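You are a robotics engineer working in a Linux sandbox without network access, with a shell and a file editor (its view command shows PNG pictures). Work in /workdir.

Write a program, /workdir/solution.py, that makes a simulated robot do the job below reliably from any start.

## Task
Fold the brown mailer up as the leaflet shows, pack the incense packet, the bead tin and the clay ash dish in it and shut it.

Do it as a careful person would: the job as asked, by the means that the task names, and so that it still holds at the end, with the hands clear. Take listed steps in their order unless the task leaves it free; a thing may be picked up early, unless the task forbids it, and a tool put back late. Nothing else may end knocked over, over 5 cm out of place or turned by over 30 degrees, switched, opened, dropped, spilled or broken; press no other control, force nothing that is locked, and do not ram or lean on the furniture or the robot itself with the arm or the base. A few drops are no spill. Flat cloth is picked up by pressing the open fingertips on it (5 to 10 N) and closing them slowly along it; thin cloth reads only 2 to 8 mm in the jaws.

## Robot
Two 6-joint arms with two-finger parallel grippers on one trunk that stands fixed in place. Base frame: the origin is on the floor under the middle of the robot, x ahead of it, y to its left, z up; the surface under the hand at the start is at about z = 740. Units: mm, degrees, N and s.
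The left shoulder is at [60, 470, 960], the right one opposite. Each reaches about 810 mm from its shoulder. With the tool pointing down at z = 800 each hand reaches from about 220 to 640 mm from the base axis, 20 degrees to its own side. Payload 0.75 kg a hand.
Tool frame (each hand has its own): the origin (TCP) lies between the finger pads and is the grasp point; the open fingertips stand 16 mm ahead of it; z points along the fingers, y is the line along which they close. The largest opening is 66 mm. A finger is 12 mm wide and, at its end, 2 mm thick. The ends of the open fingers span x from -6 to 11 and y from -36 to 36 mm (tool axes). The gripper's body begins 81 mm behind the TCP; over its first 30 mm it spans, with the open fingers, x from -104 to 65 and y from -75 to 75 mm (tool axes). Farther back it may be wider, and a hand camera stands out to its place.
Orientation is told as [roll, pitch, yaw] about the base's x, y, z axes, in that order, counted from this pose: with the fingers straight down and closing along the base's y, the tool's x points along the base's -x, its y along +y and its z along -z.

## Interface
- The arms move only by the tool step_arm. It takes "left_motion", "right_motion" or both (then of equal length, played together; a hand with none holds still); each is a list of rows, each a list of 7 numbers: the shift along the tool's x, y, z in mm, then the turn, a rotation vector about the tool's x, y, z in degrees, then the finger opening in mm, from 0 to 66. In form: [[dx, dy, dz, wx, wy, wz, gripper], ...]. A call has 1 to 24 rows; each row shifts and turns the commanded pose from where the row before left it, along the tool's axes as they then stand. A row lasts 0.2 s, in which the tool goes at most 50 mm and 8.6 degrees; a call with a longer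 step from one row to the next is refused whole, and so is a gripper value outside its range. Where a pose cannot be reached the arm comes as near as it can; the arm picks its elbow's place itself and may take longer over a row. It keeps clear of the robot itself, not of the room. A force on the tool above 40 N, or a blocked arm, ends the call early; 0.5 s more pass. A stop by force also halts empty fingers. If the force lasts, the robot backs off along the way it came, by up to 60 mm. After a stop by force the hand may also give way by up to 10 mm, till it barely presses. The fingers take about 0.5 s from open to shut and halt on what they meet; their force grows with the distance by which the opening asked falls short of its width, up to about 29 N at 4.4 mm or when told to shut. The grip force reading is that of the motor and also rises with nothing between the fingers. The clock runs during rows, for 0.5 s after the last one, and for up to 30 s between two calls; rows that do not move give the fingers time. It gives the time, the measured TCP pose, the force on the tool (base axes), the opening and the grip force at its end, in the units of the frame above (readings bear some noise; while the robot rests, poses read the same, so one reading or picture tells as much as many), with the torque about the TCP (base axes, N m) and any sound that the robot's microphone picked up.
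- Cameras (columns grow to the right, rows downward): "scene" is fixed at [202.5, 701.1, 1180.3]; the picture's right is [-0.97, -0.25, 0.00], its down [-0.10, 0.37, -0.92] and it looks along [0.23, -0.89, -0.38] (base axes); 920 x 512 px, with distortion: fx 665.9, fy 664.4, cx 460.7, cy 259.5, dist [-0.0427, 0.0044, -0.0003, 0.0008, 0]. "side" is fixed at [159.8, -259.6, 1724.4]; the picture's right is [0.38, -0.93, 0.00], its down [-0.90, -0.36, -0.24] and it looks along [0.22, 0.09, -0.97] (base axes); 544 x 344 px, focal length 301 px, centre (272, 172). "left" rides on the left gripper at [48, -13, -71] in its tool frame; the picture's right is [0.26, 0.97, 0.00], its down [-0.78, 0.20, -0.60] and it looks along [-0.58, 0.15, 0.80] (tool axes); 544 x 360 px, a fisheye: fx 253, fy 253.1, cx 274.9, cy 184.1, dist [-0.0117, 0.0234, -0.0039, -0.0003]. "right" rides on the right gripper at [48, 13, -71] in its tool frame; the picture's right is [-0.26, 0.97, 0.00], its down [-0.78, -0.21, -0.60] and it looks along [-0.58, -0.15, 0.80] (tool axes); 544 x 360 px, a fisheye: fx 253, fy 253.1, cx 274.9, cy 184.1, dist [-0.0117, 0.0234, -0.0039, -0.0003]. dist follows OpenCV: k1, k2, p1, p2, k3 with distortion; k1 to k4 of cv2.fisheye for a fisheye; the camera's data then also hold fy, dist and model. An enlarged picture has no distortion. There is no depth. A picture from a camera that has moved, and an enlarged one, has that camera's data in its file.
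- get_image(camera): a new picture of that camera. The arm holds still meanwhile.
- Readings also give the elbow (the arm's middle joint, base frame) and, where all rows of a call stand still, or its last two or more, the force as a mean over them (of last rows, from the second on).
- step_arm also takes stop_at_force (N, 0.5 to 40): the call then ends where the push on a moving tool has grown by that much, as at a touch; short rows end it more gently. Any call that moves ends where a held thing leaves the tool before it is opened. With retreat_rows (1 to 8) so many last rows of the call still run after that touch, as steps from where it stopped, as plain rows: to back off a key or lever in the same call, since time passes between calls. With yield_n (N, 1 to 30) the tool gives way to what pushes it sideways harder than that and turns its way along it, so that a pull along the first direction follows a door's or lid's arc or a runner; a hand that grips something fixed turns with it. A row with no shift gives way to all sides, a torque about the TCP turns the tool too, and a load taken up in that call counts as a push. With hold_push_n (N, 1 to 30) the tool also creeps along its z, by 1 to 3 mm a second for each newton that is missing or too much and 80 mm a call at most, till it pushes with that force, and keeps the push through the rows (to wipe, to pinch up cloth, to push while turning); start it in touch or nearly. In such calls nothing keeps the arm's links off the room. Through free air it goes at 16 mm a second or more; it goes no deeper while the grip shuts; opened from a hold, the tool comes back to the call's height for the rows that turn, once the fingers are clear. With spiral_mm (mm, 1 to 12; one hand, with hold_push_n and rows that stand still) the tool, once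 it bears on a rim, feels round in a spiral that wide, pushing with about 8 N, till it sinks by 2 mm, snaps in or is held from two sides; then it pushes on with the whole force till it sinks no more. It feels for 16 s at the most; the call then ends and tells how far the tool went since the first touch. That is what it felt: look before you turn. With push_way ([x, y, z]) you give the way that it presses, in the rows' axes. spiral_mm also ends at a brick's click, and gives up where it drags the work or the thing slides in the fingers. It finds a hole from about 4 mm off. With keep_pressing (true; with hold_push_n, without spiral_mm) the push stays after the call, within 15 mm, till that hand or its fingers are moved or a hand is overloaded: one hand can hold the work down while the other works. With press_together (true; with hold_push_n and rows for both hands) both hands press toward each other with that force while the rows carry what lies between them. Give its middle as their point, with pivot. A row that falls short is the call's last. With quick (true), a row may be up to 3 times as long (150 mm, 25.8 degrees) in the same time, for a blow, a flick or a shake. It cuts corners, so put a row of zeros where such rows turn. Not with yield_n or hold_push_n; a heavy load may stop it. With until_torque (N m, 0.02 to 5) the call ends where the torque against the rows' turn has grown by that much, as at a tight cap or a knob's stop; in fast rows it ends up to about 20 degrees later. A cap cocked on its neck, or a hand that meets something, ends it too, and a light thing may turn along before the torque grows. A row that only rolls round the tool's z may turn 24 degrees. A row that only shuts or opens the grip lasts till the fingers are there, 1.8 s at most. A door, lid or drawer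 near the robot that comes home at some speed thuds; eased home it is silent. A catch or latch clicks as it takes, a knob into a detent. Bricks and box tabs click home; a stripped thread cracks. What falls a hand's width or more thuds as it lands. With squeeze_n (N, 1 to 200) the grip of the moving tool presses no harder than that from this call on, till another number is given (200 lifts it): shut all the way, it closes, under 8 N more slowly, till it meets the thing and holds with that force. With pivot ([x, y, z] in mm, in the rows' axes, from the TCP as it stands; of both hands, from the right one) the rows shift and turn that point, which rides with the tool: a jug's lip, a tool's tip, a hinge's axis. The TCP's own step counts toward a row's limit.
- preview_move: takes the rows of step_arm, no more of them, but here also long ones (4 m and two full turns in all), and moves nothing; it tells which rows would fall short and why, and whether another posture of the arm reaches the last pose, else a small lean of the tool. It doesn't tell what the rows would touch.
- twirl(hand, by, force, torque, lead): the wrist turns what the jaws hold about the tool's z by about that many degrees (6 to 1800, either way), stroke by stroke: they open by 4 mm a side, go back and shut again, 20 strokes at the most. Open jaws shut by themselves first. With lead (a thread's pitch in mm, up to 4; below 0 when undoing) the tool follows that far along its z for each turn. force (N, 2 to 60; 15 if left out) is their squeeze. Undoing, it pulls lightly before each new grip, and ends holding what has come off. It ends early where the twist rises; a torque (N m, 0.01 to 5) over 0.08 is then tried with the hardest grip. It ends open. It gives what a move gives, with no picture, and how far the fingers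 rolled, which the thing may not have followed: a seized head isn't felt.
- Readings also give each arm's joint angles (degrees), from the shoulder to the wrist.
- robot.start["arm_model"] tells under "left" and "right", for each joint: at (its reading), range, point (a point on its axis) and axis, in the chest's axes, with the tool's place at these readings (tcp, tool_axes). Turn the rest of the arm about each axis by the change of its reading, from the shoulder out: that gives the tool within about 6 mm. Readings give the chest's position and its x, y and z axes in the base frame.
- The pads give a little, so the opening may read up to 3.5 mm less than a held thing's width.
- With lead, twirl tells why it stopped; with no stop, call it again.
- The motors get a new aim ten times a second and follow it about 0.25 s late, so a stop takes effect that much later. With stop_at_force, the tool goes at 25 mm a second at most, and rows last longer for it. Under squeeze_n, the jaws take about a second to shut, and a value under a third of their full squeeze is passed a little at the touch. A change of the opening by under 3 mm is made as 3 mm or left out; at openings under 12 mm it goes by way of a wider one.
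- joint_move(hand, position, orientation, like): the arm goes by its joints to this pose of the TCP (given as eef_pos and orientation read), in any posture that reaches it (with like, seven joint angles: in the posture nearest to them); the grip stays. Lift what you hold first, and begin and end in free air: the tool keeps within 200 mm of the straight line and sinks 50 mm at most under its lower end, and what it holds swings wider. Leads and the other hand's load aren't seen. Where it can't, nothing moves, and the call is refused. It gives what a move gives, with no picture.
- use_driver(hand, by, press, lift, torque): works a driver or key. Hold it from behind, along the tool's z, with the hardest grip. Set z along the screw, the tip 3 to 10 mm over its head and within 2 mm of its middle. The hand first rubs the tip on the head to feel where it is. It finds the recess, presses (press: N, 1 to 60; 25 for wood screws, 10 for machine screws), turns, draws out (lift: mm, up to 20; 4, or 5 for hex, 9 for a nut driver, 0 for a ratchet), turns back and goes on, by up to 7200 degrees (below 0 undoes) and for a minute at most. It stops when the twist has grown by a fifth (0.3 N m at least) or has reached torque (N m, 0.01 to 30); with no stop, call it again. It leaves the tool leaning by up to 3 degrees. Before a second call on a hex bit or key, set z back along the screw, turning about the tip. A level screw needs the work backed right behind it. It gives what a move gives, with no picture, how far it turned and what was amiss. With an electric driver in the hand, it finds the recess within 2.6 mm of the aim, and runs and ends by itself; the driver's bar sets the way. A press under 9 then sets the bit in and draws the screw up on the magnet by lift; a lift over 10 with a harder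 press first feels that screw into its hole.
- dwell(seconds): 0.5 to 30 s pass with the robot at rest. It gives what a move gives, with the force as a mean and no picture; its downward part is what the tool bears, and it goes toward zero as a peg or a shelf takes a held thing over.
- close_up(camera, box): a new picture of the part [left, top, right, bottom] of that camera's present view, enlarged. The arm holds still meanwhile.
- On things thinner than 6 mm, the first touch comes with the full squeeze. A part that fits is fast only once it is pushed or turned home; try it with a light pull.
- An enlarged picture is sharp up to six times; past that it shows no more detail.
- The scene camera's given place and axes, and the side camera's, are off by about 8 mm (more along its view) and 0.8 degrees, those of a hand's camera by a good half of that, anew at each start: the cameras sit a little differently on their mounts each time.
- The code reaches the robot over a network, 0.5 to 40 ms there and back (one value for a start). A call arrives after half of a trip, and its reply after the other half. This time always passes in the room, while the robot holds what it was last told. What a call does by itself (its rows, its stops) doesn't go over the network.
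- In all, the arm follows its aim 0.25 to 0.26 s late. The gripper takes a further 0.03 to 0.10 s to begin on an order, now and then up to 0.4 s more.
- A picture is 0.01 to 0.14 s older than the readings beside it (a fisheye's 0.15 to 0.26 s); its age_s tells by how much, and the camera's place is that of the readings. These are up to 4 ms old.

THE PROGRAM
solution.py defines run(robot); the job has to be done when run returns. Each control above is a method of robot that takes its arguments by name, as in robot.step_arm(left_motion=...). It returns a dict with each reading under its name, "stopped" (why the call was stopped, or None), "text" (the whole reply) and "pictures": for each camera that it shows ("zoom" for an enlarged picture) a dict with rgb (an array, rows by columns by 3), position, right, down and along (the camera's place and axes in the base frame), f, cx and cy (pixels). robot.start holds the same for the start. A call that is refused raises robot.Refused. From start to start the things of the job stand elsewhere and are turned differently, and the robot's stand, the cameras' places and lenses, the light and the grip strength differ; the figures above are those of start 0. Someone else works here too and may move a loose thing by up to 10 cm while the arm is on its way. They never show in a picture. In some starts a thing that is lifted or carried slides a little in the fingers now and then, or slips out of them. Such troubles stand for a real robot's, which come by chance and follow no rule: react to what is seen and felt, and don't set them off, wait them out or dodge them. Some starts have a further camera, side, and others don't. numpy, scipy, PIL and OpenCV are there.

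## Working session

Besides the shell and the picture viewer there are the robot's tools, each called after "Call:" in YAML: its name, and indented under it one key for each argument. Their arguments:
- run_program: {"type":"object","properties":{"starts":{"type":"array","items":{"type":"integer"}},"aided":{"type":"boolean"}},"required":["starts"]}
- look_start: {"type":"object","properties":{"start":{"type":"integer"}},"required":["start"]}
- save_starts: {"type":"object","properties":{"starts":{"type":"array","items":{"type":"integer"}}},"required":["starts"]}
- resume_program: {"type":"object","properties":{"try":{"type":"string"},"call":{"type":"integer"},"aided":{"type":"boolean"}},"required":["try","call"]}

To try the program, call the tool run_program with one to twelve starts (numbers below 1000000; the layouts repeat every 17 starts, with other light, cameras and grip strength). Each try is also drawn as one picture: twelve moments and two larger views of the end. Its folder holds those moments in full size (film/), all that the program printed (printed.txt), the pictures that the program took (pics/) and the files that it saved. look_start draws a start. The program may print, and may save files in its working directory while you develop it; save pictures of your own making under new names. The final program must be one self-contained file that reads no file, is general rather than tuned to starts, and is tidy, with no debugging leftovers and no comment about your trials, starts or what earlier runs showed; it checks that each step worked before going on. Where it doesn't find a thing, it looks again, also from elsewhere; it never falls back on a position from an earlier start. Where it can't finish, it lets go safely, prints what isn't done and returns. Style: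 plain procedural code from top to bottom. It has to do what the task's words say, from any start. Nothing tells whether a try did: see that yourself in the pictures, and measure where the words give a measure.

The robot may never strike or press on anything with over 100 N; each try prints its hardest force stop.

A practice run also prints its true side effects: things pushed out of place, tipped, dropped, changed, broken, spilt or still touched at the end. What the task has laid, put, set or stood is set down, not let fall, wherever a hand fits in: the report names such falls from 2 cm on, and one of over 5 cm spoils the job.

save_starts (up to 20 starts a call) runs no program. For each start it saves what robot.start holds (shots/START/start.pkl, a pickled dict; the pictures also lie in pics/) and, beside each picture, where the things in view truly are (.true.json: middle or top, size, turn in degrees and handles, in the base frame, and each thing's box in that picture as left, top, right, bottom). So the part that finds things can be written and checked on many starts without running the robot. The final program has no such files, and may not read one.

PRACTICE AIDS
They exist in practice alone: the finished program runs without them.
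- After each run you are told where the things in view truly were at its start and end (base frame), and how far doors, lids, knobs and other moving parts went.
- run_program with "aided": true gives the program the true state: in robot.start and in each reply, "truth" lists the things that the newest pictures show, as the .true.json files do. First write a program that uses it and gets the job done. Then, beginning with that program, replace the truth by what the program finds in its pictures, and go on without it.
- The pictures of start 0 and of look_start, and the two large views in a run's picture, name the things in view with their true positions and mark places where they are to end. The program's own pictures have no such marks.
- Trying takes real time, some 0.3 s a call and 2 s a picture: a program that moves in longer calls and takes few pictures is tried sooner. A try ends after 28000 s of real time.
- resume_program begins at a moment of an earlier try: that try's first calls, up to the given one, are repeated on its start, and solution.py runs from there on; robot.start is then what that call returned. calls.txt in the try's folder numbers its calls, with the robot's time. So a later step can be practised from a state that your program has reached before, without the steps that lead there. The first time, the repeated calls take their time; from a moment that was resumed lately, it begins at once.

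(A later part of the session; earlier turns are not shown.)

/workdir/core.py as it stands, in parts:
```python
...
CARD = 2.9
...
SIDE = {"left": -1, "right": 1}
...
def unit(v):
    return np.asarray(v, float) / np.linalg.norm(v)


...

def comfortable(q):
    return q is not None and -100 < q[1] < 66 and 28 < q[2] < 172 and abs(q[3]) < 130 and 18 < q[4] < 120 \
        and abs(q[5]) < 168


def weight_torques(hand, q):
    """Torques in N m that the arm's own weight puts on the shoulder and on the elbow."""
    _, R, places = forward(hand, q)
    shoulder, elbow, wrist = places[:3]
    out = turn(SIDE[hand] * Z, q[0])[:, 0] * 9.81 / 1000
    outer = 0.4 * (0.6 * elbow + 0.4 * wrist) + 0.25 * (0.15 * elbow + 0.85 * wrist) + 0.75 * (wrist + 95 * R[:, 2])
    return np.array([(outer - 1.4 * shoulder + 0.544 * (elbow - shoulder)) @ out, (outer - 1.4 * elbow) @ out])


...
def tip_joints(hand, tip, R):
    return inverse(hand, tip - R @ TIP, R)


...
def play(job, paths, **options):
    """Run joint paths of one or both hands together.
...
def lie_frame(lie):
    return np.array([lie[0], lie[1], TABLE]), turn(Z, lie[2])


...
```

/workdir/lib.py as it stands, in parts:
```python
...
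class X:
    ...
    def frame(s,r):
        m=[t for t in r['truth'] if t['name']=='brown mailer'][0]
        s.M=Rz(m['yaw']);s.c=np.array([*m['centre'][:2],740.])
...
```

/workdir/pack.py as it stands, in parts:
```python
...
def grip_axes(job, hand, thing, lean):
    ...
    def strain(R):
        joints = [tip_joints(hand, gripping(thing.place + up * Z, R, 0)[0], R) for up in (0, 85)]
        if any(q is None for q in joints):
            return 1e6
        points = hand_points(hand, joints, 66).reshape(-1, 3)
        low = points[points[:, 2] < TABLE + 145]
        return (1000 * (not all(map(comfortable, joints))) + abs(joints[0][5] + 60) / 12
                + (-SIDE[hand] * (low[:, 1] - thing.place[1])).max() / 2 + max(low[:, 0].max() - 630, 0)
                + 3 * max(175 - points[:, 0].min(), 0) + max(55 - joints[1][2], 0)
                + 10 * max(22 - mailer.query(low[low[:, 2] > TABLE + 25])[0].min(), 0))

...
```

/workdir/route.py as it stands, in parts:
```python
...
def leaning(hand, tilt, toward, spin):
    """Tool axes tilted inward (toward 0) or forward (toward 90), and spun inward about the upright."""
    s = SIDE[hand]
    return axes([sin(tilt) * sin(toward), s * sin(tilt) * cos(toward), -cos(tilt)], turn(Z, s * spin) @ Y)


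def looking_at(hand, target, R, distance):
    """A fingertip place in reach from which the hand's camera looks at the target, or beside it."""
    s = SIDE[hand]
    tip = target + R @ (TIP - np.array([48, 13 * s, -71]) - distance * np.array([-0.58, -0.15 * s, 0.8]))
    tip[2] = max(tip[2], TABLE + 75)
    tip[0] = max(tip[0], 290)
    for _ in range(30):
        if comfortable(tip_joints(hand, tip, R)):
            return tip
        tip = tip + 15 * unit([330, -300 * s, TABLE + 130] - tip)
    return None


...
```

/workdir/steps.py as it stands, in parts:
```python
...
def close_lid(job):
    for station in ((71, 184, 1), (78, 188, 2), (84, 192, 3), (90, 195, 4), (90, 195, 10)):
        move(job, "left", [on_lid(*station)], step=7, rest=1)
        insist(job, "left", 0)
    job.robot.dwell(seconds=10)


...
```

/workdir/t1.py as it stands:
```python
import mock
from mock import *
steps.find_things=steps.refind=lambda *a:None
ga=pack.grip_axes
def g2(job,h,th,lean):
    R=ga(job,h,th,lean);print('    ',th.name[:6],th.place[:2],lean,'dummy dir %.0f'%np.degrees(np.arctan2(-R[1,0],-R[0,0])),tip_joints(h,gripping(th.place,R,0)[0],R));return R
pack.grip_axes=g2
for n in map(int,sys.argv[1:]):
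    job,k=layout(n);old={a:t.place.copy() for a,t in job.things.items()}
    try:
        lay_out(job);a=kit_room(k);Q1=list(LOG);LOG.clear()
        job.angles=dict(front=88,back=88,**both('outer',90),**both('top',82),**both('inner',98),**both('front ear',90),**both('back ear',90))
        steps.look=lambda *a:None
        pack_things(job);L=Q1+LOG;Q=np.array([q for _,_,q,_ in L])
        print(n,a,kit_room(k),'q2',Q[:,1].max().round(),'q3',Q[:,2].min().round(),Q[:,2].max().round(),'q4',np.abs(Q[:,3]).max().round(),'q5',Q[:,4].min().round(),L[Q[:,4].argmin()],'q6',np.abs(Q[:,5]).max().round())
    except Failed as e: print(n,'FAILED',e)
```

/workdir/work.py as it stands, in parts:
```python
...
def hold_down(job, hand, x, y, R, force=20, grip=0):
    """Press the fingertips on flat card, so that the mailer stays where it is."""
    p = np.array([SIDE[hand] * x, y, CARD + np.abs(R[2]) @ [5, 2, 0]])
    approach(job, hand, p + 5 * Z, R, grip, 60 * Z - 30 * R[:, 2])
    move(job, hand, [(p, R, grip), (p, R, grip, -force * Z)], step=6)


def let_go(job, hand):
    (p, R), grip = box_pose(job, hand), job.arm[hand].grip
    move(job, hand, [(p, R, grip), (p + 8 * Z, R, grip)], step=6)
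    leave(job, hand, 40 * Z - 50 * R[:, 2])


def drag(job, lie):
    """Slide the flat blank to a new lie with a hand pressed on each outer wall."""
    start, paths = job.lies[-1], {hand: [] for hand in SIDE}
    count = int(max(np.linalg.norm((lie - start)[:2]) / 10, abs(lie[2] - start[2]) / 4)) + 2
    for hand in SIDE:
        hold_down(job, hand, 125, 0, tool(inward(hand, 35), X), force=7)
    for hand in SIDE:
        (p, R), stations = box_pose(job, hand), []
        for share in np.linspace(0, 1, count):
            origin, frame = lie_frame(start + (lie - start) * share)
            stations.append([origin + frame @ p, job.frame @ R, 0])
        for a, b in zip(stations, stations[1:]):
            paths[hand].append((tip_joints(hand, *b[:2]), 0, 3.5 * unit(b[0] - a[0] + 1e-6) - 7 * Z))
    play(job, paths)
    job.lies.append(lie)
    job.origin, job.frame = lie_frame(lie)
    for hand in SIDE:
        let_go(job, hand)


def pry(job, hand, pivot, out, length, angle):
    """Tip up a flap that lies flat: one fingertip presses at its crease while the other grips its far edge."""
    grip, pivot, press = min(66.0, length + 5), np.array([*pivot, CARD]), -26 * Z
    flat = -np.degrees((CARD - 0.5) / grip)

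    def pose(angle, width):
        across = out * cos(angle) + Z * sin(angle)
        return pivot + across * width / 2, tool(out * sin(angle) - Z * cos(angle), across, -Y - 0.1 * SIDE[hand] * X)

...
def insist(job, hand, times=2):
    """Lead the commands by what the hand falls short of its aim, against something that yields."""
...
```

```bash
cd /workdir && python3 - <<'E'
s=open('core.py').read()
a=s.index('def comfortable');b=s.index('def weight_torques')
s=s[:a]+'''def discomfort(q):
    """By how many degrees an arm's joints lie outside the ranges in which it works well."""
    if q is None:
        return 1000
    return np.sum(np.maximum([-170, -100, 40, -130, 20, -166] - q, 0) + np.maximum(q - [170, 64, 172, 130, 120, 166], 0))


'''+s[b:]
open('core.py','w').write(s)
s=open('route.py').read()
s=s.replace("if comfortable(tip_joints(hand, tip, R)):","if not discomfort(tip_joints(hand, tip, R)):")
open('route.py','w').write(s)
s=open('pack.py').read()
s=s.replace("(1000 * (not all(map(comfortable, joints))) + abs","(sum(map(discomfort, joints)) ** 2 / 6 + abs")
s=s.replace("+ 3 * max(175 - points[:, 0].min(), 0) + max(55 - joints[1][2], 0)","+ 3 * max(175 - points[:, 0].min(), 0)")
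s=s.replace("+ 10 * max(22 - mailer","+ 10 * max(28 - mailer")
open('pack.py','w').write(s)
s=open('work.py').read()
a=s.index('def drag(job');b=s.index('def pry(job')
s=s[:a]+'''def drag(job, lie):
    """Slide the flat blank to a new lie with a hand pressed on each outer wall."""
    start, paths = job.lies[-1], {}
    count = int(max(np.linalg.norm((lie - start)[:2]) / 10, abs(lie[2] - start[2]) / 4)) + 2
    for hand, s in SIDE.items():
        tips = [origin + frame @ [125 * s, 0, CARD + 1] for origin, frame in map(lie_frame, np.linspace(start, lie, count))]
        R = min((leaning(hand, tilt, 35, 0) for tilt in (8, 16, 24, 32, 0)),
                key=lambda R: sum(discomfort(tip_joints(hand, tip + up * Z, R)) for tip in tips for up in (0, 70)))
        hold_down(job, hand, 125, 0, job.frame.T @ R, force=7)
        paths[hand] = [(tip_joints(hand, b, R), 0, 3.5 * unit(b - a + 1e-6) - 7 * Z) for a, b in zip(tips, tips[1:])]
    play(job, paths)
    job.lies.append(lie)
    job.origin, job.frame = lie_frame(lie)
    for hand in SIDE:
        let_go(job, hand)


'''+s[b:]
open('work.py','w').write(s)
s=open('clear.py').read()
s=s.replace("comfortable(q)","not discomfort(q)")
open('clear.py','w').write(s)
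E
python3 t1.py 0 1 2 3 4 5 6 7 8 9 10 11 12 13 14 15 16 | grep -v "dummy dir"
```

```text
0 (79, 'lay_out/make_room/put_aside') (79, 'pack_things/handle/pick') q2 62.0 q3 47.0 140.0 q4 49.0 q5 17.0 ('pack_things/handle/put_in', 'left', array([ 61.,  42.,  93., -49.,  17., -68.]), 46) q6 121.0
1 (176, 'lay_out/drag/hold_down') (28, 'pack_things/handle/pick') q2 68.0 q3 34.0 115.0 q4 45.0 q5 16.0 ('pack_things/handle/put_in', 'left', array([ 60.,  43.,  91., -45.,  16., -74.]), 46) q6 123.0
2 (33, 'lay_out/make_room/put_aside') (30, 'pack_things/handle/pick') q2 65.0 q3 39.0 121.0 q4 54.0 q5 14.0 ('pack_things/handle/put_in', 'left', array([ 59.,  40.,  97., -54.,  14., -65.]), 46) q6 167.0
3 (164, 'lay_out/drag/hold_down') (16, 'pack_things/handle/pick') q2 62.0 q3 47.0 129.0 q4 49.0 q5 17.0 ('pack_things/handle/put_in', 'left', array([ 61.,  42.,  93., -49.,  17., -68.]), 46) q6 168.0
4 (6, 'lay_out/make_room/put_aside') (64, 'pack_things/handle/pick') q2 61.0 q3 49.0 136.0 q4 45.0 q5 16.0 ('pack_things/handle/put_in', 'left', array([ 60.,  43.,  91., -45.,  16., -74.]), 46) q6 123.0
5 (52, 'lay_out/make_room/put_aside') (46, 'pack_things/handle/pick') q2 61.0 q3 48.0 123.0 q4 45.0 q5 16.0 ('pack_things/handle/put_in', 'left', array([ 60.,  43.,  91., -45.,  16., -74.]), 46) q6 123.0
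6 (180, 'lay_out/drag/hold_down') (25, 'pack_things/handle/pick') q2 66.0 q3 39.0 144.0 q4 45.0 q5 16.0 ('pack_things/handle/put_in', 'left', array([ 60.,  43.,  91., -45.,  16., -74.]), 46) q6 123.0
7 (114, 'lay_out/make_room/put_aside') (19, 'pack_things/handle/pick') q2 60.0 q3 49.0 141.0 q4 46.0 q5 16.0 ('pack_things/handle/put_in', 'left', array([ 60.,  43.,  91., -46.,  16., -73.]), 46) q6 128.0
8 (74, 'lay_out/make_room/put_aside') (93, 'pack_things/handle/pick') q2 64.0 q3 43.0 116.0 q4 48.0 q5 17.0 ('pack_things/handle/put_in', 'left', array([ 61.,  42.,  92., -48.,  17., -71.]), 46) q6 122.0
9 (151, 'lay_out/drag/hold_down') (74, 'pack_things/handle/pick') q2 62.0 q3 47.0 129.0 q4 49.0 q5 17.0 ('pack_things/handle/put_in', 'left', array([ 61.,  42.,  93., -49.,  17., -68.]), 46) q6 121.0
10 (147, 'lay_out/drag/hold_down') (16, 'pack_things/handle/pick') q2 64.0 q3 35.0 121.0 q4 45.0 q5 16.0 ('pack_things/handle/put_in', 'left', array([ 60.,  43.,  91., -45.,  16., -74.]), 46) q6 141.0
11 (202, 'lay_out/drag/hold_down') (45, 'pack_things/handle/pick') q2 59.0 q3 50.0 136.0 q4 49.0 q5 17.0 ('pack_things/handle/put_in', 'left', array([ 61.,  42.,  93., -49.,  17., -69.]), 46) q6 117.0
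12 (184, 'lay_out/drag/hold_down') (35, 'pack_things/handle/pick') q2 63.0 q3 46.0 137.0 q4 49.0 q5 17.0 ('pack_things/handle/put_in', 'left', array([ 61.,  42.,  93., -49.,  17., -69.]), 46) q6 122.0
13 (216, 'lay_out/drag/hold_down') (9, 'pack_things/handle/pick') q2 61.0 q3 43.0 116.0 q4 49.0 q5 17.0 ('pack_things/handle/put_in', 'left', array([ 61.,  42.,  93., -49.,  17., -68.]), 46) q6 121.0
14 (25, 'lay_out/make_room/put_aside') (59, 'pack_things/handle/pick') q2 66.0 q3 37.0 114.0 q4 52.0 q5 14.0 ('pack_things/handle/put_in', 'left', array([ 59.,  40.,  97., -52.,  14., -67.]), 46) q6 119.0
15 (234, 'lay_out/drag/hold_down') (46, 'pack_things/handle/pick') q2 59.0 q3 52.0 121.0 q4 49.0 q5 17.0 ('pack_things/handle/put_in', 'left', array([ 61.,  42.,  93., -49.,  17., -68.]), 46) q6 120.0
16 (80, 'lay_out/make_room/put_aside') (107, 'pack_things/handle/pick') q2 61.0 q3 47.0 137.0 q4 45.0 q5 16.0 ('pack_things/handle/put_in', 'left', array([ 60.,  43.,  91., -45.,  16., -74.]), 46) q6 118.0
```

```bash
cd /workdir && sed -i 's/        insist(job, "left", 0)\n//' steps.py && python3 - <<'E'
s=open('/workdir/steps.py').read()
s=s.replace('        insist(job, "left", 0)\n','')
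open('/workdir/steps.py','w').write(s)
E
python3 -c "import dev"
```

```text
(no output)
```

Call:
run_program:
  starts: [0,2,5,9,12,14]
  aided: true

```text
start 0: the program crashed; ended at 405 s after 249 calls; force stops 1, the hardest at 43 N; side effects: mailer left side is still touched; picture: runs/071_start0/film.png
truly, at the start (base frame, mm): brown mailer middle [348.0, -112.0, 741.0], turned -73.0 degrees; incense packet middle [291.0, -353.0, 749.0], turned -23.0 degrees; brown mailer inside top [352.0, -111.0, 743.0], turned -73.0 degrees; bead tin middle [506.0, 200.0, 749.0], turned -76.0 degrees; clay ash dish middle [519.0, -359.0, 748.0], turned -7.0 degrees; clay bough middle [425.0, -505.0, 784.0], turned 0.0 degrees; clay trunk middle [370.0, -563.0, 810.0], turned -90.0 degrees; clay wreath middle [467.0, -563.0, 809.0], turned 0.0 degrees; brown mailer left wall top middle [300.0, 41.0, 741.0], turned to 0.0 degrees (shut 90.0, open 0.0); brown mailer left back ear middle [394.0, 22.0, 741.0], turned to 0.0 degrees (shut 90.0, open 0.0); brown mailer left outer wall middle [310.0, 7.0, 741.0], turned to -0.0 degrees (shut 90.0, open 0.0); brown mailer left inner wall middle [290.0, 73.0, 741.0], turned to 0.0 degrees (shut 90.0, open 0.0); pegged painting block middle [425.0, -535.0, 756.0], turned -90.0 degrees; brown mailer right inner wall middle [406.0, -297.0, 741.0], turned to 0.0 degrees (shut 90.0, open 0.0); brown mailer left lid wing middle [478.0, 39.0, 741.0], turned to 0.0 degrees (shut 90.0, open 0.0); brown mailer left front ear middle [234.0, -28.0, 741.0], turned to -0.0 degrees (shut 90.0, open 0.0)
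truly, at the end (base frame, mm): brown mailer middle [334.0, 24.0, 741.0], turned -81.0 degrees; incense packet middle [447.0, -280.0, 749.0], turned -22.0 degrees; brown mailer inside top [338.0, 25.0, 743.0], turned -81.0 degrees; bead tin middle [505.0, 214.0, 749.0], turned -76.0 degrees; clay ash dish middle [519.0, -359.0, 748.0], turned -7.0 degrees; brown mailer right wall top middle [358.0, -134.0, 742.0], turned to 1.2 degrees (shut 90.0, open 0.0); brown mailer left wall top middle [310.0, 182.0, 742.0], turned to 1.2 degrees (shut 90.0, open 0.0); brown mailer left outer wall middle [315.0, 148.0, 741.0], turned to -0.0 degrees (shut 90.0, open 0.0); brown mailer right inner wall middle [364.0, -167.0, 750.0], turned to 14.4 degrees (shut 90.0, open 0.0); brown mailer right outer wall middle [353.0, -100.0, 741.0], turned to 0.0 degrees (shut 90.0, open 0.0); brown mailer left inner wall middle [305.0, 215.0, 750.0], turned to 13.6 degrees (shut 90.0, open 0.0); brown mailer left front ear middle [261.0, 128.0, 772.0], turned to 0.1 degrees (shut 90.0, open 0.0); brown mailer right front ear middle [293.0, -97.0, 771.0], turned to -8.3 degrees (shut 90.0, open 0.0); brown mailer left back ear middle [383.0, 146.0, 770.0], turned to 14.9 degrees (shut 90.0, open 0.0); brown mailer right back ear middle [422.0, -78.0, 766.0], turned to 0.6 degrees (shut 90.0, open 0.0); brown mailer front wall middle [279.0, 15.0, 773.0], turned to 86.0 degrees (shut 90.0, open 0.0)
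truly, parts that move: brown mailer left wall top turns from 90 (shut) to 0 (open) degrees: 0 at the start, -0.9 to 1.4 on the way, 1.2 at the end; brown mailer left back ear turns from 90 (shut) to 0 (open) degrees: 0 at the start, -12.4 to 14.9 on the way, 14.9 at the end; brown mailer left outer wall turns from 90 (shut) to 0 (open) degrees: -0 at the start, -0.5 to 0.5 on the way, -0 at the end; brown mailer left inner wall turns from 90 (shut) to 0 (open) degrees: 0 at the start, 0 to 39.6 on the way, 13.6 at the end; brown mailer right inner wall turns from 90 (shut) to 0 (open) degrees: 0 at the start, 0 to 39.2 on the way, 14.4 at the end; brown mailer left lid wing turns from 90 (shut) to 0 (open) degrees: 0 at the start, 0 to 1.5 on the way, 1.3 at the end; brown mailer left front ear turns from 90 (shut) to 0 (open) degrees: -0 at the start, -21.8 to 4.2 on the way, 0.1 at the end; brown mailer right front ear turns from 90 (shut) to 0 (open) degrees: -0 at the start, -21.8 to 0.1 on the way, -8.3 at the end
Traceback (most recent call last):
  File "solution.py", line 8, in run
    f(job);mark(job,f.__name__)
    ~^^^^^
  File "/workdir/steps.py", line 68, in fold_ears
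    let_go(job, "right")
    ~~~~~~^^^^^^^^^^^^^^
  File "/workdir/work.py", line 57, in let_go
    move(job, hand, [(p, R, grip), (p + 8 * Z, R, grip)], step=6)
    ~~~~^^^^^^^^^^^^^^^^^^^^^^^^^^^^^^^^^^^^^^^^^^^^^^^^^^^^^^^^^
  File "/workdir/work.py", line 16, in move
    play(job, {hand: path + path[-1:] * rest}, **options)
    ~~~~^^^^^^^^^^^^^^^^^^^^^^^^^^^^^^^^^^^^^^^^^^^^^^^^^
  File "/workdir/dev.py", line 61, in play
    st=_play(job,paths,**k)
  File "/workdir/core.py", line 224, in play
    raise (Slipped if "left the tool" in stopped else Failed)("a move was stopped: " + stopped)
core.Failed: a move was stopped: stopped in row 7 (left hand): the force on the tool passed its limit at 43 N (the readings are from after the stop); the commanded pose is now the measured one

start 2: the program crashed; ended at 580 s after 341 calls; force stops 0; side effects: mailer is still touched; mailer left side is still touched; mailer left inner is still touched; picture: runs/071_start2/film.png
truly, at the start (base frame, mm): brown mailer middle [361.0, 95.0, 741.0], turned -79.0 degrees; incense packet middle [426.0, -223.0, 749.0], turned -178.0 degrees; brown mailer inside top [365.0, 96.0, 743.0], turned -79.0 degrees; bead tin middle [434.0, 375.0, 749.0], turned 172.0 degrees; clay ash dish middle [540.0, -129.0, 748.0], turned 169.0 degrees; brown mailer left outer wall middle [338.0, 218.0, 741.0], turned to -0.0 degrees (shut 90.0, open 0.0); brown mailer left back ear middle [423.0, 223.0, 741.0], turned to 0.0 degrees (shut 90.0, open 0.0); brown mailer left wall top middle [331.0, 252.0, 741.0], turned to 0.0 degrees (shut 90.0, open 0.0); brown mailer right inner wall middle [397.0, -95.0, 741.0], turned to 0.0 degrees (shut 90.0, open 0.0); brown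 mailer back wall middle [445.0, 111.0, 741.0], turned to -0.0 degrees (shut 90.0, open 0.0); brown mailer right wall top middle [391.0, -62.0, 741.0], turned to 0.0 degrees (shut 90.0, open 0.0); brown mailer left inner wall middle [325.0, 286.0, 741.0], turned to 0.0 degrees (shut 90.0, open 0.0); brown mailer left front ear middle [257.0, 191.0, 741.0], turned to -0.0 degrees (shut 90.0, open 0.0); brown mailer right front ear middle [300.0, -32.0, 741.0], turned to -0.0 degrees (shut 90.0, open 0.0); brown mailer right outer wall middle [384.0, -28.0, 741.0], turned to -0.0 degrees (shut 90.0, open 0.0); brown mailer front wall middle [277.0, 79.0, 741.0], turned to 0.0 degrees (shut 90.0, open 0.0)
truly, at the end (base frame, mm): brown mailer middle [357.0, 60.0, 741.0], turned -88.0 degrees; incense packet middle [449.0, -241.0, 749.0], turned -178.0 degrees; brown mailer inside top [361.0, 60.0, 743.0], turned -88.0 degrees; clay ash dish middle [540.0, -129.0, 748.0], turned 169.0 degrees; brown mailer right front ear middle [329.0, -32.0, 772.0], turned to 87.5 degrees (shut 90.0, open 0.0); brown mailer left outer wall middle [354.0, 153.0, 773.0], turned to 90.0 degrees (shut 90.0, open 0.0); brown mailer left inner wall middle [354.0, 146.0, 774.0], turned to 92.2 degrees (shut 90.0, open 0.0); brown mailer left front ear middle [323.0, 149.0, 772.0], turned to 89.5 degrees (shut 90.0, open 0.0); brown mailer left wall top middle [354.0, 149.0, 805.0], turned to 88.3 degrees (shut 90.0, open 0.0); brown mailer left back ear middle [385.0, 151.0, 772.0], turned to 89.5 degrees (shut 90.0, open 0.0); brown mailer right outer wall middle [362.0, -65.0, 742.0], turned to 0.7 degrees (shut 90.0, open 0.0); brown mailer right back ear middle [392.0, -31.0, 772.0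], turned to 85.5 degrees (shut 90.0, open 0.0); brown mailer right wall top middle [363.0, -100.0, 742.0], turned to 0.8 degrees (shut 90.0, open 0.0); brown mailer front wall middle [302.0, 58.0, 773.0], turned to 88.1 degrees (shut 90.0, open 0.0); brown mailer right inner wall middle [364.0, -133.0, 751.0], turned to 14.5 degrees (shut 90.0, open 0.0); brown mailer back wall middle [412.0, 62.0, 773.0], turned to 88.1 degrees (shut 90.0, open 0.0)
truly, parts that move: brown mailer left outer wall turns from 90 (shut) to 0 (open) degrees: -0 at the start, -0.2 to 90.4 on the way, 90 at the end; brown mailer left back ear turns from 90 (shut) to 0 (open) degrees: 0 at the start, -28.7 to 145.7 on the way, 89.5 at the end; brown mailer left wall top turns from 90 (shut) to 0 (open) degrees: 0 at the start, -0.8 to 98.8 on the way, 88.3 at the end; brown mailer right inner wall turns from 90 (shut) to 0 (open) degrees: 0 at the start, 0 to 39.4 on the way, 14.5 at the end; brown mailer back wall turns from 90 (shut) to 0 (open) degrees: -0 at the start, -0.1 to 92.6 on the way, 88.1 at the end; brown mailer right wall top turns from 90 (shut) to 0 (open) degrees: 0 at the start, -0.9 to 1.9 on the way, 0.8 at the end; brown mailer left inner wall turns from 90 (shut) to 0 (open) degrees: 0 at the start, 0 to 101.3 on the way, 92.2 at the end; brown mailer left front ear turns from 90 (shut) to 0 (open) degrees: -0 at the start, -27.8 to 148.3 on the way, 89.5 at the end
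Traceback (most recent call last):
  File "solution.py", line 8, in run
    f(job);mark(job,f.__name__)
    ~^^^^^
  File "/workdir/steps.py", line 90, in roll_sides
    seat_side(job, hand)
    ~~~~~~~~~^^^^^^^^^^^
  File "/workdir/work.py", line 325, in seat_side
    raise Failed("the tabs of the %s side did not click home" % hand)
core.Failed: the tabs of the left side did not click home

start 5: the program ran to its end; ended at 1097 s after 693 calls; force stops 0; side effects: none; picture: runs/071_start5/film.png
truly, at the start (base frame, mm): brown mailer middle [373.0, -81.0, 741.0], turned -129.0 degrees; incense packet middle [365.0, -324.0, 749.0], turned 22.0 degrees; brown mailer inside top [376.0, -83.0, 743.0], turned -129.0 degrees; bead tin middle [345.0, 230.0, 749.0], turned 26.0 degrees; clay ash dish middle [496.0, -353.0, 748.0], turned -57.0 degrees; brown mailer front wall middle [307.0, -27.0, 741.0], turned to 0.0 degrees (shut 90.0, open 0.0); brown mailer left front ear middle [379.0, 60.0, 741.0], turned to -0.0 degrees (shut 90.0, open 0.0); brown mailer right back ear middle [367.0, -222.0, 741.0], turned to 0.0 degrees (shut 90.0, open 0.0); brown mailer right wall top middle [273.0, -205.0, 741.0], turned to 0.0 degrees (shut 90.0, open 0.0); brown mailer right outer wall middle [295.0, -178.0, 741.0], turned to -0.0 degrees (shut 90.0, open 0.0); brown mailer right inner wall middle [251.0, -232.0, 741.0], turned to 0.0 degrees (shut 90.0, open 0.0); brown mailer right lid wing middle [439.0, -269.0, 741.0], turned to 0.0 degrees (shut 90.0, open 0.0); brown mailer right front ear middle [236.0, -116.0, 741.0], turned to -0.0 degrees (shut 90.0, open 0.0); brown mailer left outer wall middle [452.0, 16.0, 741.0], turned to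 -0.0 degrees (shut 90.0, open 0.0); brown mailer back wall middle [440.0, -135.0, 741.0], turned to -0.0 degrees (shut 90.0, open 0.0); brown mailer left wall top middle [474.0, 43.0, 741.0], turned to 0.0 degrees (shut 90.0, open 0.0)
truly, at the end (base frame, mm): brown mailer middle [379.0, 37.0, 741.0], turned -101.0 degrees; incense packet middle [389.0, 86.0, 752.0], turned 164.0 degrees; brown mailer inside top [383.0, 36.0, 743.0], turned -101.0 degrees; bead tin middle [395.0, -17.0, 752.0], turned -69.0 degrees; clay ash dish middle [362.0, 33.0, 751.0], turned 23.0 degrees; brown mailer left wall top middle [396.0, 126.0, 805.0], turned to 84.9 degrees (shut 90.0, open 0.0); brown mailer left front ear middle [366.0, 131.0, 772.0], turned to 89.5 degrees (shut 90.0, open 0.0); brown mailer left outer wall middle [396.0, 129.0, 773.0], turned to 89.6 degrees (shut 90.0, open 0.0); brown mailer left inner wall middle [395.0, 122.0, 774.0], turned to 94.4 degrees (shut 90.0, open 0.0); brown mailer left lid wing middle [395.0, 115.0, 779.0], turned to 95.7 degrees (shut 90.0, open 0.0); brown mailer left back ear middle [425.0, 120.0, 771.0], turned to 89.5 degrees (shut 90.0, open 0.0); brown mailer right wall top middle [363.0, -52.0, 805.0], turned to 81.8 degrees (shut 90.0, open 0.0); clay bough middle [425.0, -505.0, 784.0], turned 0.0 degrees; clay trunk middle [370.0, -563.0, 810.0], turned -90.0 degrees; brown mailer lid middle [379.0, 37.0, 802.0], turned to 91.3 degrees (shut 90.0, open 0.0); brown mailer right outer wall middle [362.0, -55.0, 773.0], turned to 89.6 degrees (shut 90.0, open 0.0)
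truly, parts that move: brown mailer front wall turns from 90 (shut) to 0 (open) degrees: 0 at the start, 0 to 151.3 on the way, 89.2 at the end; brown mailer left front ear turns from 90 (shut) to 0 (open) degrees: -0 at the start, -38.6 to 146.6 on the way, 89.5 at the end; brown mailer right back ear turns from 90 (shut) to 0 (open) degrees: 0 at the start, -31.2 to 148 on the way, 89.5 at the end; brown mailer right wall top turns from 90 (shut) to 0 (open) degrees: 0 at the start, -0.7 to 99 on the way, 81.8 at the end; brown mailer right outer wall turns from 90 (shut) to 0 (open) degrees: -0 at the start, -0.1 to 90.4 on the way, 89.6 at the end; brown mailer right inner wall turns from 90 (shut) to 0 (open) degrees: 0 at the start, 0 to 110.5 on the way, 97.5 at the end; brown mailer right lid wing turns from 90 (shut) to 0 (open) degrees: 0 at the start, 0 to 161.9 on the way, 95.8 at the end; brown mailer right front ear turns from 90 (shut) to 0 (open) degrees: -0 at the start, -38.6 to 148.3 on the way, 89.5 at the end

start 9: the program crashed; ended at 564 s after 333 calls; force stops 1, the hardest at 41 N; side effects: mailer is still touched; mailer left side is still touched; picture: runs/071_start9/film.png
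truly, at the start (base frame, mm): brown mailer middle [321.0, -183.0, 741.0], turned -74.0 degrees; incense packet middle [480.0, -411.0, 749.0], turned -39.0 degrees; brown mailer inside top [325.0, -182.0, 743.0], turned -74.0 degrees; bead tin middle [422.0, 132.0, 749.0], turned 165.0 degrees; clay ash dish middle [571.0, -312.0, 748.0], turned -9.0 degrees; brown mailer left wall top middle [276.0, -30.0, 741.0], turned to 0.0 degrees (shut 90.0, open 0.0); brown mailer left inner wall middle [266.0, 3.0, 741.0], turned to 0.0 degrees (shut 90.0, open 0.0); brown mailer left outer wall middle [285.0, -63.0, 741.0], turned to -0.0 degrees (shut 90.0, open 0.0); brown mailer left back ear middle [369.0, -50.0, 741.0], turned to 0.0 degrees (shut 90.0, open 0.0); brown mailer left front ear middle [208.0, -98.0, 741.0], turned to -0.0 degrees (shut 90.0, open 0.0); brown mailer right front ear middle [272.0, -316.0, 741.0], turned to -0.0 degrees (shut 90.0, open 0.0); brown mailer right wall top middle [366.0, -336.0, 741.0], turned to 0.0 degrees (shut 90.0, open 0.0); brown mailer right inner wall middle [376.0, -369.0, 741.0], turned to 0.0 degrees (shut 90.0, open 0.0); brown mailer right outer wall middle [356.0, -303.0, 741.0], turned to -0.0 degrees (shut 90.0, open 0.0); brown mailer left lid wing middle [454.0, -34.0, 741.0], turned to 0.0 degrees (shut 90.0, open 0.0); brown mailer back wall middle [403.0, -159.0, 741.0], turned to -0.0 degrees (shut 90.0, open 0.0)
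truly, at the end (base frame, mm): brown mailer middle [351.0, 11.0, 741.0], turned -92.0 degrees; incense packet middle [480.0, -411.0, 749.0], turned -39.0 degrees; brown mailer inside top [355.0, 11.0, 743.0], turned -92.0 degrees; bead tin middle [512.0, 216.0, 749.0], turned 164.0 degrees; clay ash dish middle [571.0, -312.0, 748.0], turned -9.0 degrees; brown mailer left outer wall middle [354.0, 80.0, 761.0], turned to 141.0 degrees (shut 90.0, open 0.0); brown mailer left wall top middle [353.0, 53.0, 783.0], turned to 1.0 degrees (shut 90.0, open 0.0); brown mailer right outer wall middle [346.0, -114.0, 742.0], turned to 0.1 degrees (shut 90.0, open 0.0); brown mailer left inner wall middle [352.0, 21.0, 797.0], turned to 16.2 degrees (shut 90.0, open 0.0); brown mailer right front ear middle [262.0, -99.0, 742.0], turned to 0.0 degrees (shut 90.0, open 0.0); brown mailer right wall top middle [344.0, -148.0, 742.0], turned to 0.9 degrees (shut 90.0, open 0.0); brown mailer left front ear middle [272.0, 129.0, 742.0], turned to 0.1 degrees (shut 90.0, open 0.0); brown mailer right inner wall middle [343.0, -182.0, 750.0], turned to 14.6 degrees (shut 90.0, open 0.0); brown mailer front wall middle [266.0, 15.0, 741.0], turned to -0.0 degrees (shut 90.0, open 0.0); brown mailer right back ear middle [431.0, -106.0, 742.0], turned to 1.0 degrees (shut 90.0, open 0.0); brown mailer left back ear middle [440.0, 121.0, 742.0], turned to 0.1 degrees (shut 90.0, open 0.0)
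truly, parts that move: brown mailer left wall top turns from 90 (shut) to 0 (open) degrees: 0 at the start, -0.7 to 7.3 on the way, 1 at the end; brown mailer left inner wall turns from 90 (shut) to 0 (open) degrees: 0 at the start, 0 to 39 on the way, 16.2 at the end; brown mailer left outer wall turns from 90 (shut) to 0 (open) degrees: -0 at the start, -0.2 to 141.1 on the way, 141 at the end; brown mailer left back ear turns from 90 (shut) to 0 (open) degrees: 0 at the start, 0 to 0.1 on the way, 0.1 at the end; brown mailer left front ear turns from 90 (shut) to 0 (open) degrees: -0 at the start, -0 to 0.1 on the way, 0.1 at the end; brown mailer right front ear turns from 90 (shut) to 0 (open) degrees: -0 at the start, -0 to 0.1 on the way, 0 at the end; brown mailer right wall top turns from 90 (shut) to 0 (open) degrees: 0 at the start, -0.4 to 1.3 on the way, 0.9 at the end; brown mailer right inner wall turns from 90 (shut) to 0 (open) degrees: 0 at the start, 0 to 39.6 on the way, 14.6 at the end
Traceback (most recent call last):
  File "solution.py", line 8, in run
    f(job);mark(job,f.__name__)
    ~^^^^^
  File "/workdir/steps.py", line 88, in roll_sides
    roll_side(job, hand)
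    ~~~~~~~~~^^^^^^^^^^^
  File "/workdir/work.py", line 299, in roll_side
    move(job, hand, [astride(hand, *station) for station in ROLL[2:]], step=6)
    ~~~~^^^^^^^^^^^^^^^^^^^^^^^^^^^^^^^^^^^^^^^^^^^^^^^^^^^^^^^^^^^^^^^^^^^^^^
  File "/workdir/work.py", line 16, in move
    play(job, {hand: path + path[-1:] * rest}, **options)
    ~~~~^^^^^^^^^^^^^^^^^^^^^^^^^^^^^^^^^^^^^^^^^^^^^^^^^
  File "/workdir/dev.py", line 61, in play
    st=_play(job,paths,**k)
  File "/workdir/core.py", line 224, in play
    raise (Slipped if "left the tool" in stopped else Failed)("a move was stopped: " + stopped)
core.Failed: a move was stopped: stopped in row 18 (left hand): the force on the tool passed its limit at 41 N (the readings are from after the stop); the commanded pose is now the measured one

start 12: the program crashed; ended at 561 s after 332 calls; force stops 1, the hardest at 42 N; side effects: mailer is still touched; mailer left side is still touched; picture: runs/071_start12/film.png
truly, at the start (base frame, mm): brown mailer middle [357.0, -145.0, 741.0], turned -97.0 degrees; incense packet middle [308.0, -463.0, 749.0], turned -121.0 degrees; brown mailer inside top [361.0, -146.0, 743.0], turned -97.0 degrees; bead tin middle [405.0, 168.0, 749.0], turned 162.0 degrees; clay ash dish middle [497.0, -410.0, 748.0], turned 48.0 degrees; brown mailer right inner wall middle [334.0, -338.0, 741.0], turned to 0.0 degrees (shut 90.0, open 0.0); brown mailer right wall top middle [338.0, -304.0, 741.0], turned to 0.0 degrees (shut 90.0, open 0.0); brown mailer right outer wall middle [342.0, -269.0, 741.0], turned to -0.0 degrees (shut 90.0, open 0.0); brown mailer right back ear middle [427.0, -268.0, 741.0], turned to 0.0 degrees (shut 90.0, open 0.0); brown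 mailer right front ear middle [260.0, -248.0, 741.0], turned to -0.0 degrees (shut 90.0, open 0.0); brown mailer right lid wing middle [513.0, -270.0, 741.0], turned to 0.0 degrees (shut 90.0, open 0.0); brown mailer left front ear middle [287.0, -22.0, 741.0], turned to -0.0 degrees (shut 90.0, open 0.0); clay bough middle [475.0, -555.0, 784.0], turned 0.0 degrees; brown mailer left wall top middle [376.0, 13.0, 741.0], turned to 0.0 degrees (shut 90.0, open 0.0); brown mailer left outer wall middle [372.0, -21.0, 741.0], turned to -0.0 degrees (shut 90.0, open 0.0); brown mailer left inner wall middle [381.0, 47.0, 741.0], turned to 0.0 degrees (shut 90.0, open 0.0)
truly, at the end (base frame, mm): brown mailer middle [364.0, 2.0, 741.0], turned -93.0 degrees; incense packet middle [308.0, -463.0, 749.0], turned -121.0 degrees; brown mailer inside top [368.0, 2.0, 743.0], turned -93.0 degrees; bead tin middle [519.0, 217.0, 749.0], turned 162.0 degrees; clay ash dish middle [497.0, -410.0, 748.0], turned 48.0 degrees; brown mailer left outer wall middle [368.0, 70.0, 762.0], turned to 140.8 degrees (shut 90.0, open 0.0); brown mailer left wall top middle [367.0, 43.0, 784.0], turned to 0.9 degrees (shut 90.0, open 0.0); brown mailer right outer wall middle [358.0, -123.0, 742.0], turned to 0.2 degrees (shut 90.0, open 0.0); brown mailer right front ear middle [275.0, -107.0, 742.0], turned to 0.1 degrees (shut 90.0, open 0.0); brown mailer left inner wall middle [365.0, 12.0, 798.0], turned to 15.1 degrees (shut 90.0, open 0.0); brown mailer right wall top middle [356.0, -158.0, 742.0], turned to 1.0 degrees (shut 90.0, open 0.0); brown mailer left front ear middle [286.0, 120.0, 742.0], turned to 0.2 degrees (shut 90.0, open 0.0); brown mailer right inner wall middle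 [354.0, -191.0, 751.0], turned to 15.1 degrees (shut 90.0, open 0.0); brown mailer front wall middle [279.0, 6.0, 741.0], turned to 0.0 degrees (shut 90.0, open 0.0); brown mailer left back ear middle [454.0, 111.0, 742.0], turned to 0.1 degrees (shut 90.0, open 0.0); brown mailer right back ear middle [443.0, -116.0, 742.0], turned to 0.1 degrees (shut 90.0, open 0.0)
truly, parts that move: brown mailer right inner wall turns from 90 (shut) to 0 (open) degrees: 0 at the start, 0 to 39.5 on the way, 15.1 at the end; brown mailer right wall top turns from 90 (shut) to 0 (open) degrees: 0 at the start, -0.8 to 1.7 on the way, 1 at the end; brown mailer right outer wall turns from 90 (shut) to 0 (open) degrees: -0 at the start, -0.2 to 0.2 on the way, 0.2 at the end; brown mailer right back ear turns from 90 (shut) to 0 (open) degrees: 0 at the start, 0 to 0.2 on the way, 0.1 at the end; brown mailer right front ear turns from 90 (shut) to 0 (open) degrees: -0 at the start, -0 to 0.1 on the way, 0.1 at the end; brown mailer right lid wing turns from 90 (shut) to 0 (open) degrees: 0 at the start, 0 to 0.2 on the way, 0.1 at the end; brown mailer left front ear turns from 90 (shut) to 0 (open) degrees: -0 at the start, -0 to 0.2 on the way, 0.2 at the end; brown mailer left wall top turns from 90 (shut) to 0 (open) degrees: 0 at the start, -0.8 to 8.3 on the way, 0.9 at the end
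Traceback (most recent call last):
  File "solution.py", line 8, in run
    f(job);mark(job,f.__name__)
    ~^^^^^
  File "/workdir/steps.py", line 88, in roll_sides
    roll_side(job, hand)
    ~~~~~~~~~^^^^^^^^^^^
  File "/workdir/work.py", line 299, in roll_side
    move(job, hand, [astride(hand, *station) for station in ROLL[2:]], step=6)
    ~~~~^^^^^^^^^^^^^^^^^^^^^^^^^^^^^^^^^^^^^^^^^^^^^^^^^^^^^^^^^^^^^^^^^^^^^^
  File "/workdir/work.py", line 16, in move
    play(job, {hand: path + path[-1:] * rest}, **options)
    ~~~~^^^^^^^^^^^^^^^^^^^^^^^^^^^^^^^^^^^^^^^^^^^^^^^^^
  File "/workdir/dev.py", line 61, in play
    st=_play(job,paths,**k)
  File "/workdir/core.py", line 224, in play
    raise (Slipped if "left the tool" in stopped else Failed)("a move was stopped: " + stopped)
core.Failed: a move was stopped: stopped in row 18 (left hand): the force on the tool passed its limit at 42 N (the readings are from after the stop); the commanded pose is now the measured one

start 14: the program ran to its end; ended at 1117 s after 703 calls; force stops 0; side effects: order cones was dropped, not set down; order beads was dropped, not set down; incense packet was let fall 5 cm into its place; bead tin was let fall 8 cm into its place; picture: runs/071_start14/film.png
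truly, at the start (base frame, mm): brown mailer middle [366.0, 60.0, 741.0], turned -110.0 degrees; incense packet middle [389.0, -274.0, 749.0], turned 97.0 degrees; brown mailer inside top [369.0, 58.0, 743.0], turned -110.0 degrees; bead tin middle [435.0, 346.0, 749.0], turned -60.0 degrees; clay ash dish middle [466.0, -223.0, 748.0], turned -9.0 degrees; brown mailer right back ear middle [406.0, -76.0, 741.0], turned to 0.0 degrees (shut 90.0, open 0.0); brown mailer front wall middle [286.0, 89.0, 741.0], turned to 0.0 degrees (shut 90.0, open 0.0); clay bough middle [425.0, -355.0, 784.0], turned 0.0 degrees; brown mailer right lid wing middle [490.0, -97.0, 741.0], turned to 0.0 degrees (shut 90.0, open 0.0); brown mailer left front ear middle [325.0, 195.0, 741.0], turned to -0.0 degrees (shut 90.0, open 0.0); brown mailer right inner wall middle [300.0, -123.0, 741.0], turned to 0.0 degrees (shut 90.0, open 0.0); brown mailer left outer wall middle [408.0, 177.0, 741.0], turned to -0.0 degrees (shut 90.0, open 0.0); brown mailer right wall top middle [311.0, -91.0, 741.0], turned to 0.0 degrees (shut 90.0, open 0.0); brown mailer right outer wall middle [323.0, -58.0, 741.0], turned to -0.0 degrees (shut 90.0, open 0.0); brown mailer left wall top middle [420.0, 210.0, 741.0], turned to 0.0 degrees (shut 90.0, open 0.0); clay wreath middle [467.0, -413.0, 809.0], turned 0.0 degrees
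truly, at the end (base frame, mm): brown mailer middle [366.0, 48.0, 741.0], turned -99.0 degrees; incense packet middle [344.0, 19.0, 752.0], turned 171.0 degrees; brown mailer inside top [370.0, 47.0, 743.0], turned -99.0 degrees; clay ash dish middle [351.0, 51.0, 762.0], turned 65.0 degrees; clay trunk middle [370.0, -413.0, 810.0], turned -90.0 degrees; clay bough middle [425.0, -355.0, 784.0], turned 0.0 degrees; brown mailer left wall top middle [381.0, 137.0, 805.0], turned to 81.5 degrees (shut 90.0, open 0.0); clay wreath middle [467.0, -413.0, 809.0], turned 0.0 degrees; brown mailer left front ear middle [351.0, 142.0, 772.0], turned to 89.5 degrees (shut 90.0, open 0.0); brown mailer left lid wing middle [376.0, 125.0, 792.0], turned to 100.5 degrees (shut 90.0, open 0.0); pegged painting block middle [425.0, -385.0, 756.0], turned -90.0 degrees; brown mailer left outer wall middle [381.0, 140.0, 773.0], turned to 89.6 degrees (shut 90.0, open 0.0); brown mailer left inner wall middle [380.0, 133.0, 775.0], turned to 97.8 degrees (shut 90.0, open 0.0); brown mailer left back ear middle [410.0, 132.0, 771.0], turned to 89.5 degrees (shut 90.0, open 0.0); brown mailer tuck flap middle [316.0, 56.0, 796.0], turned to 99.1 degrees (shut 90.0, open 0.0); brown mailer lid middle [368.0, 48.0, 814.0], turned to 78.4 degrees (shut 90.0, open 0.0)
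truly, parts that move: brown mailer right back ear turns from 90 (shut) to 0 (open) degrees: 0 at the start, -27.8 to 145.4 on the way, 89.5 at the end; brown mailer front wall turns from 90 (shut) to 0 (open) degrees: 0 at the start, 0 to 149.7 on the way, 89.1 at the end; brown mailer right lid wing turns from 90 (shut) to 0 (open) degrees: 0 at the start, 0 to 158.7 on the way, 93.9 at the end; brown mailer left front ear turns from 90 (shut) to 0 (open) degrees: -0 at the start, -32.4 to 146.1 on the way, 89.5 at the end; brown mailer right inner wall turns from 90 (shut) to 0 (open) degrees: 0 at the start, 0 to 111 on the way, 98.3 at the end; brown mailer left outer wall turns from 90 (shut) to 0 (open) degrees: -0 at the start, -0.2 to 90.4 on the way, 89.6 at the end; brown mailer right wall top turns from 90 (shut) to 0 (open) degrees: 0 at the start, -0.7 to 99 on the way, 81 at the end; brown mailer right outer wall turns from 90 (shut) to 0 (open) degrees: -0 at the start, -0.2 to 90.4 on the way, 89.6 at the end
```

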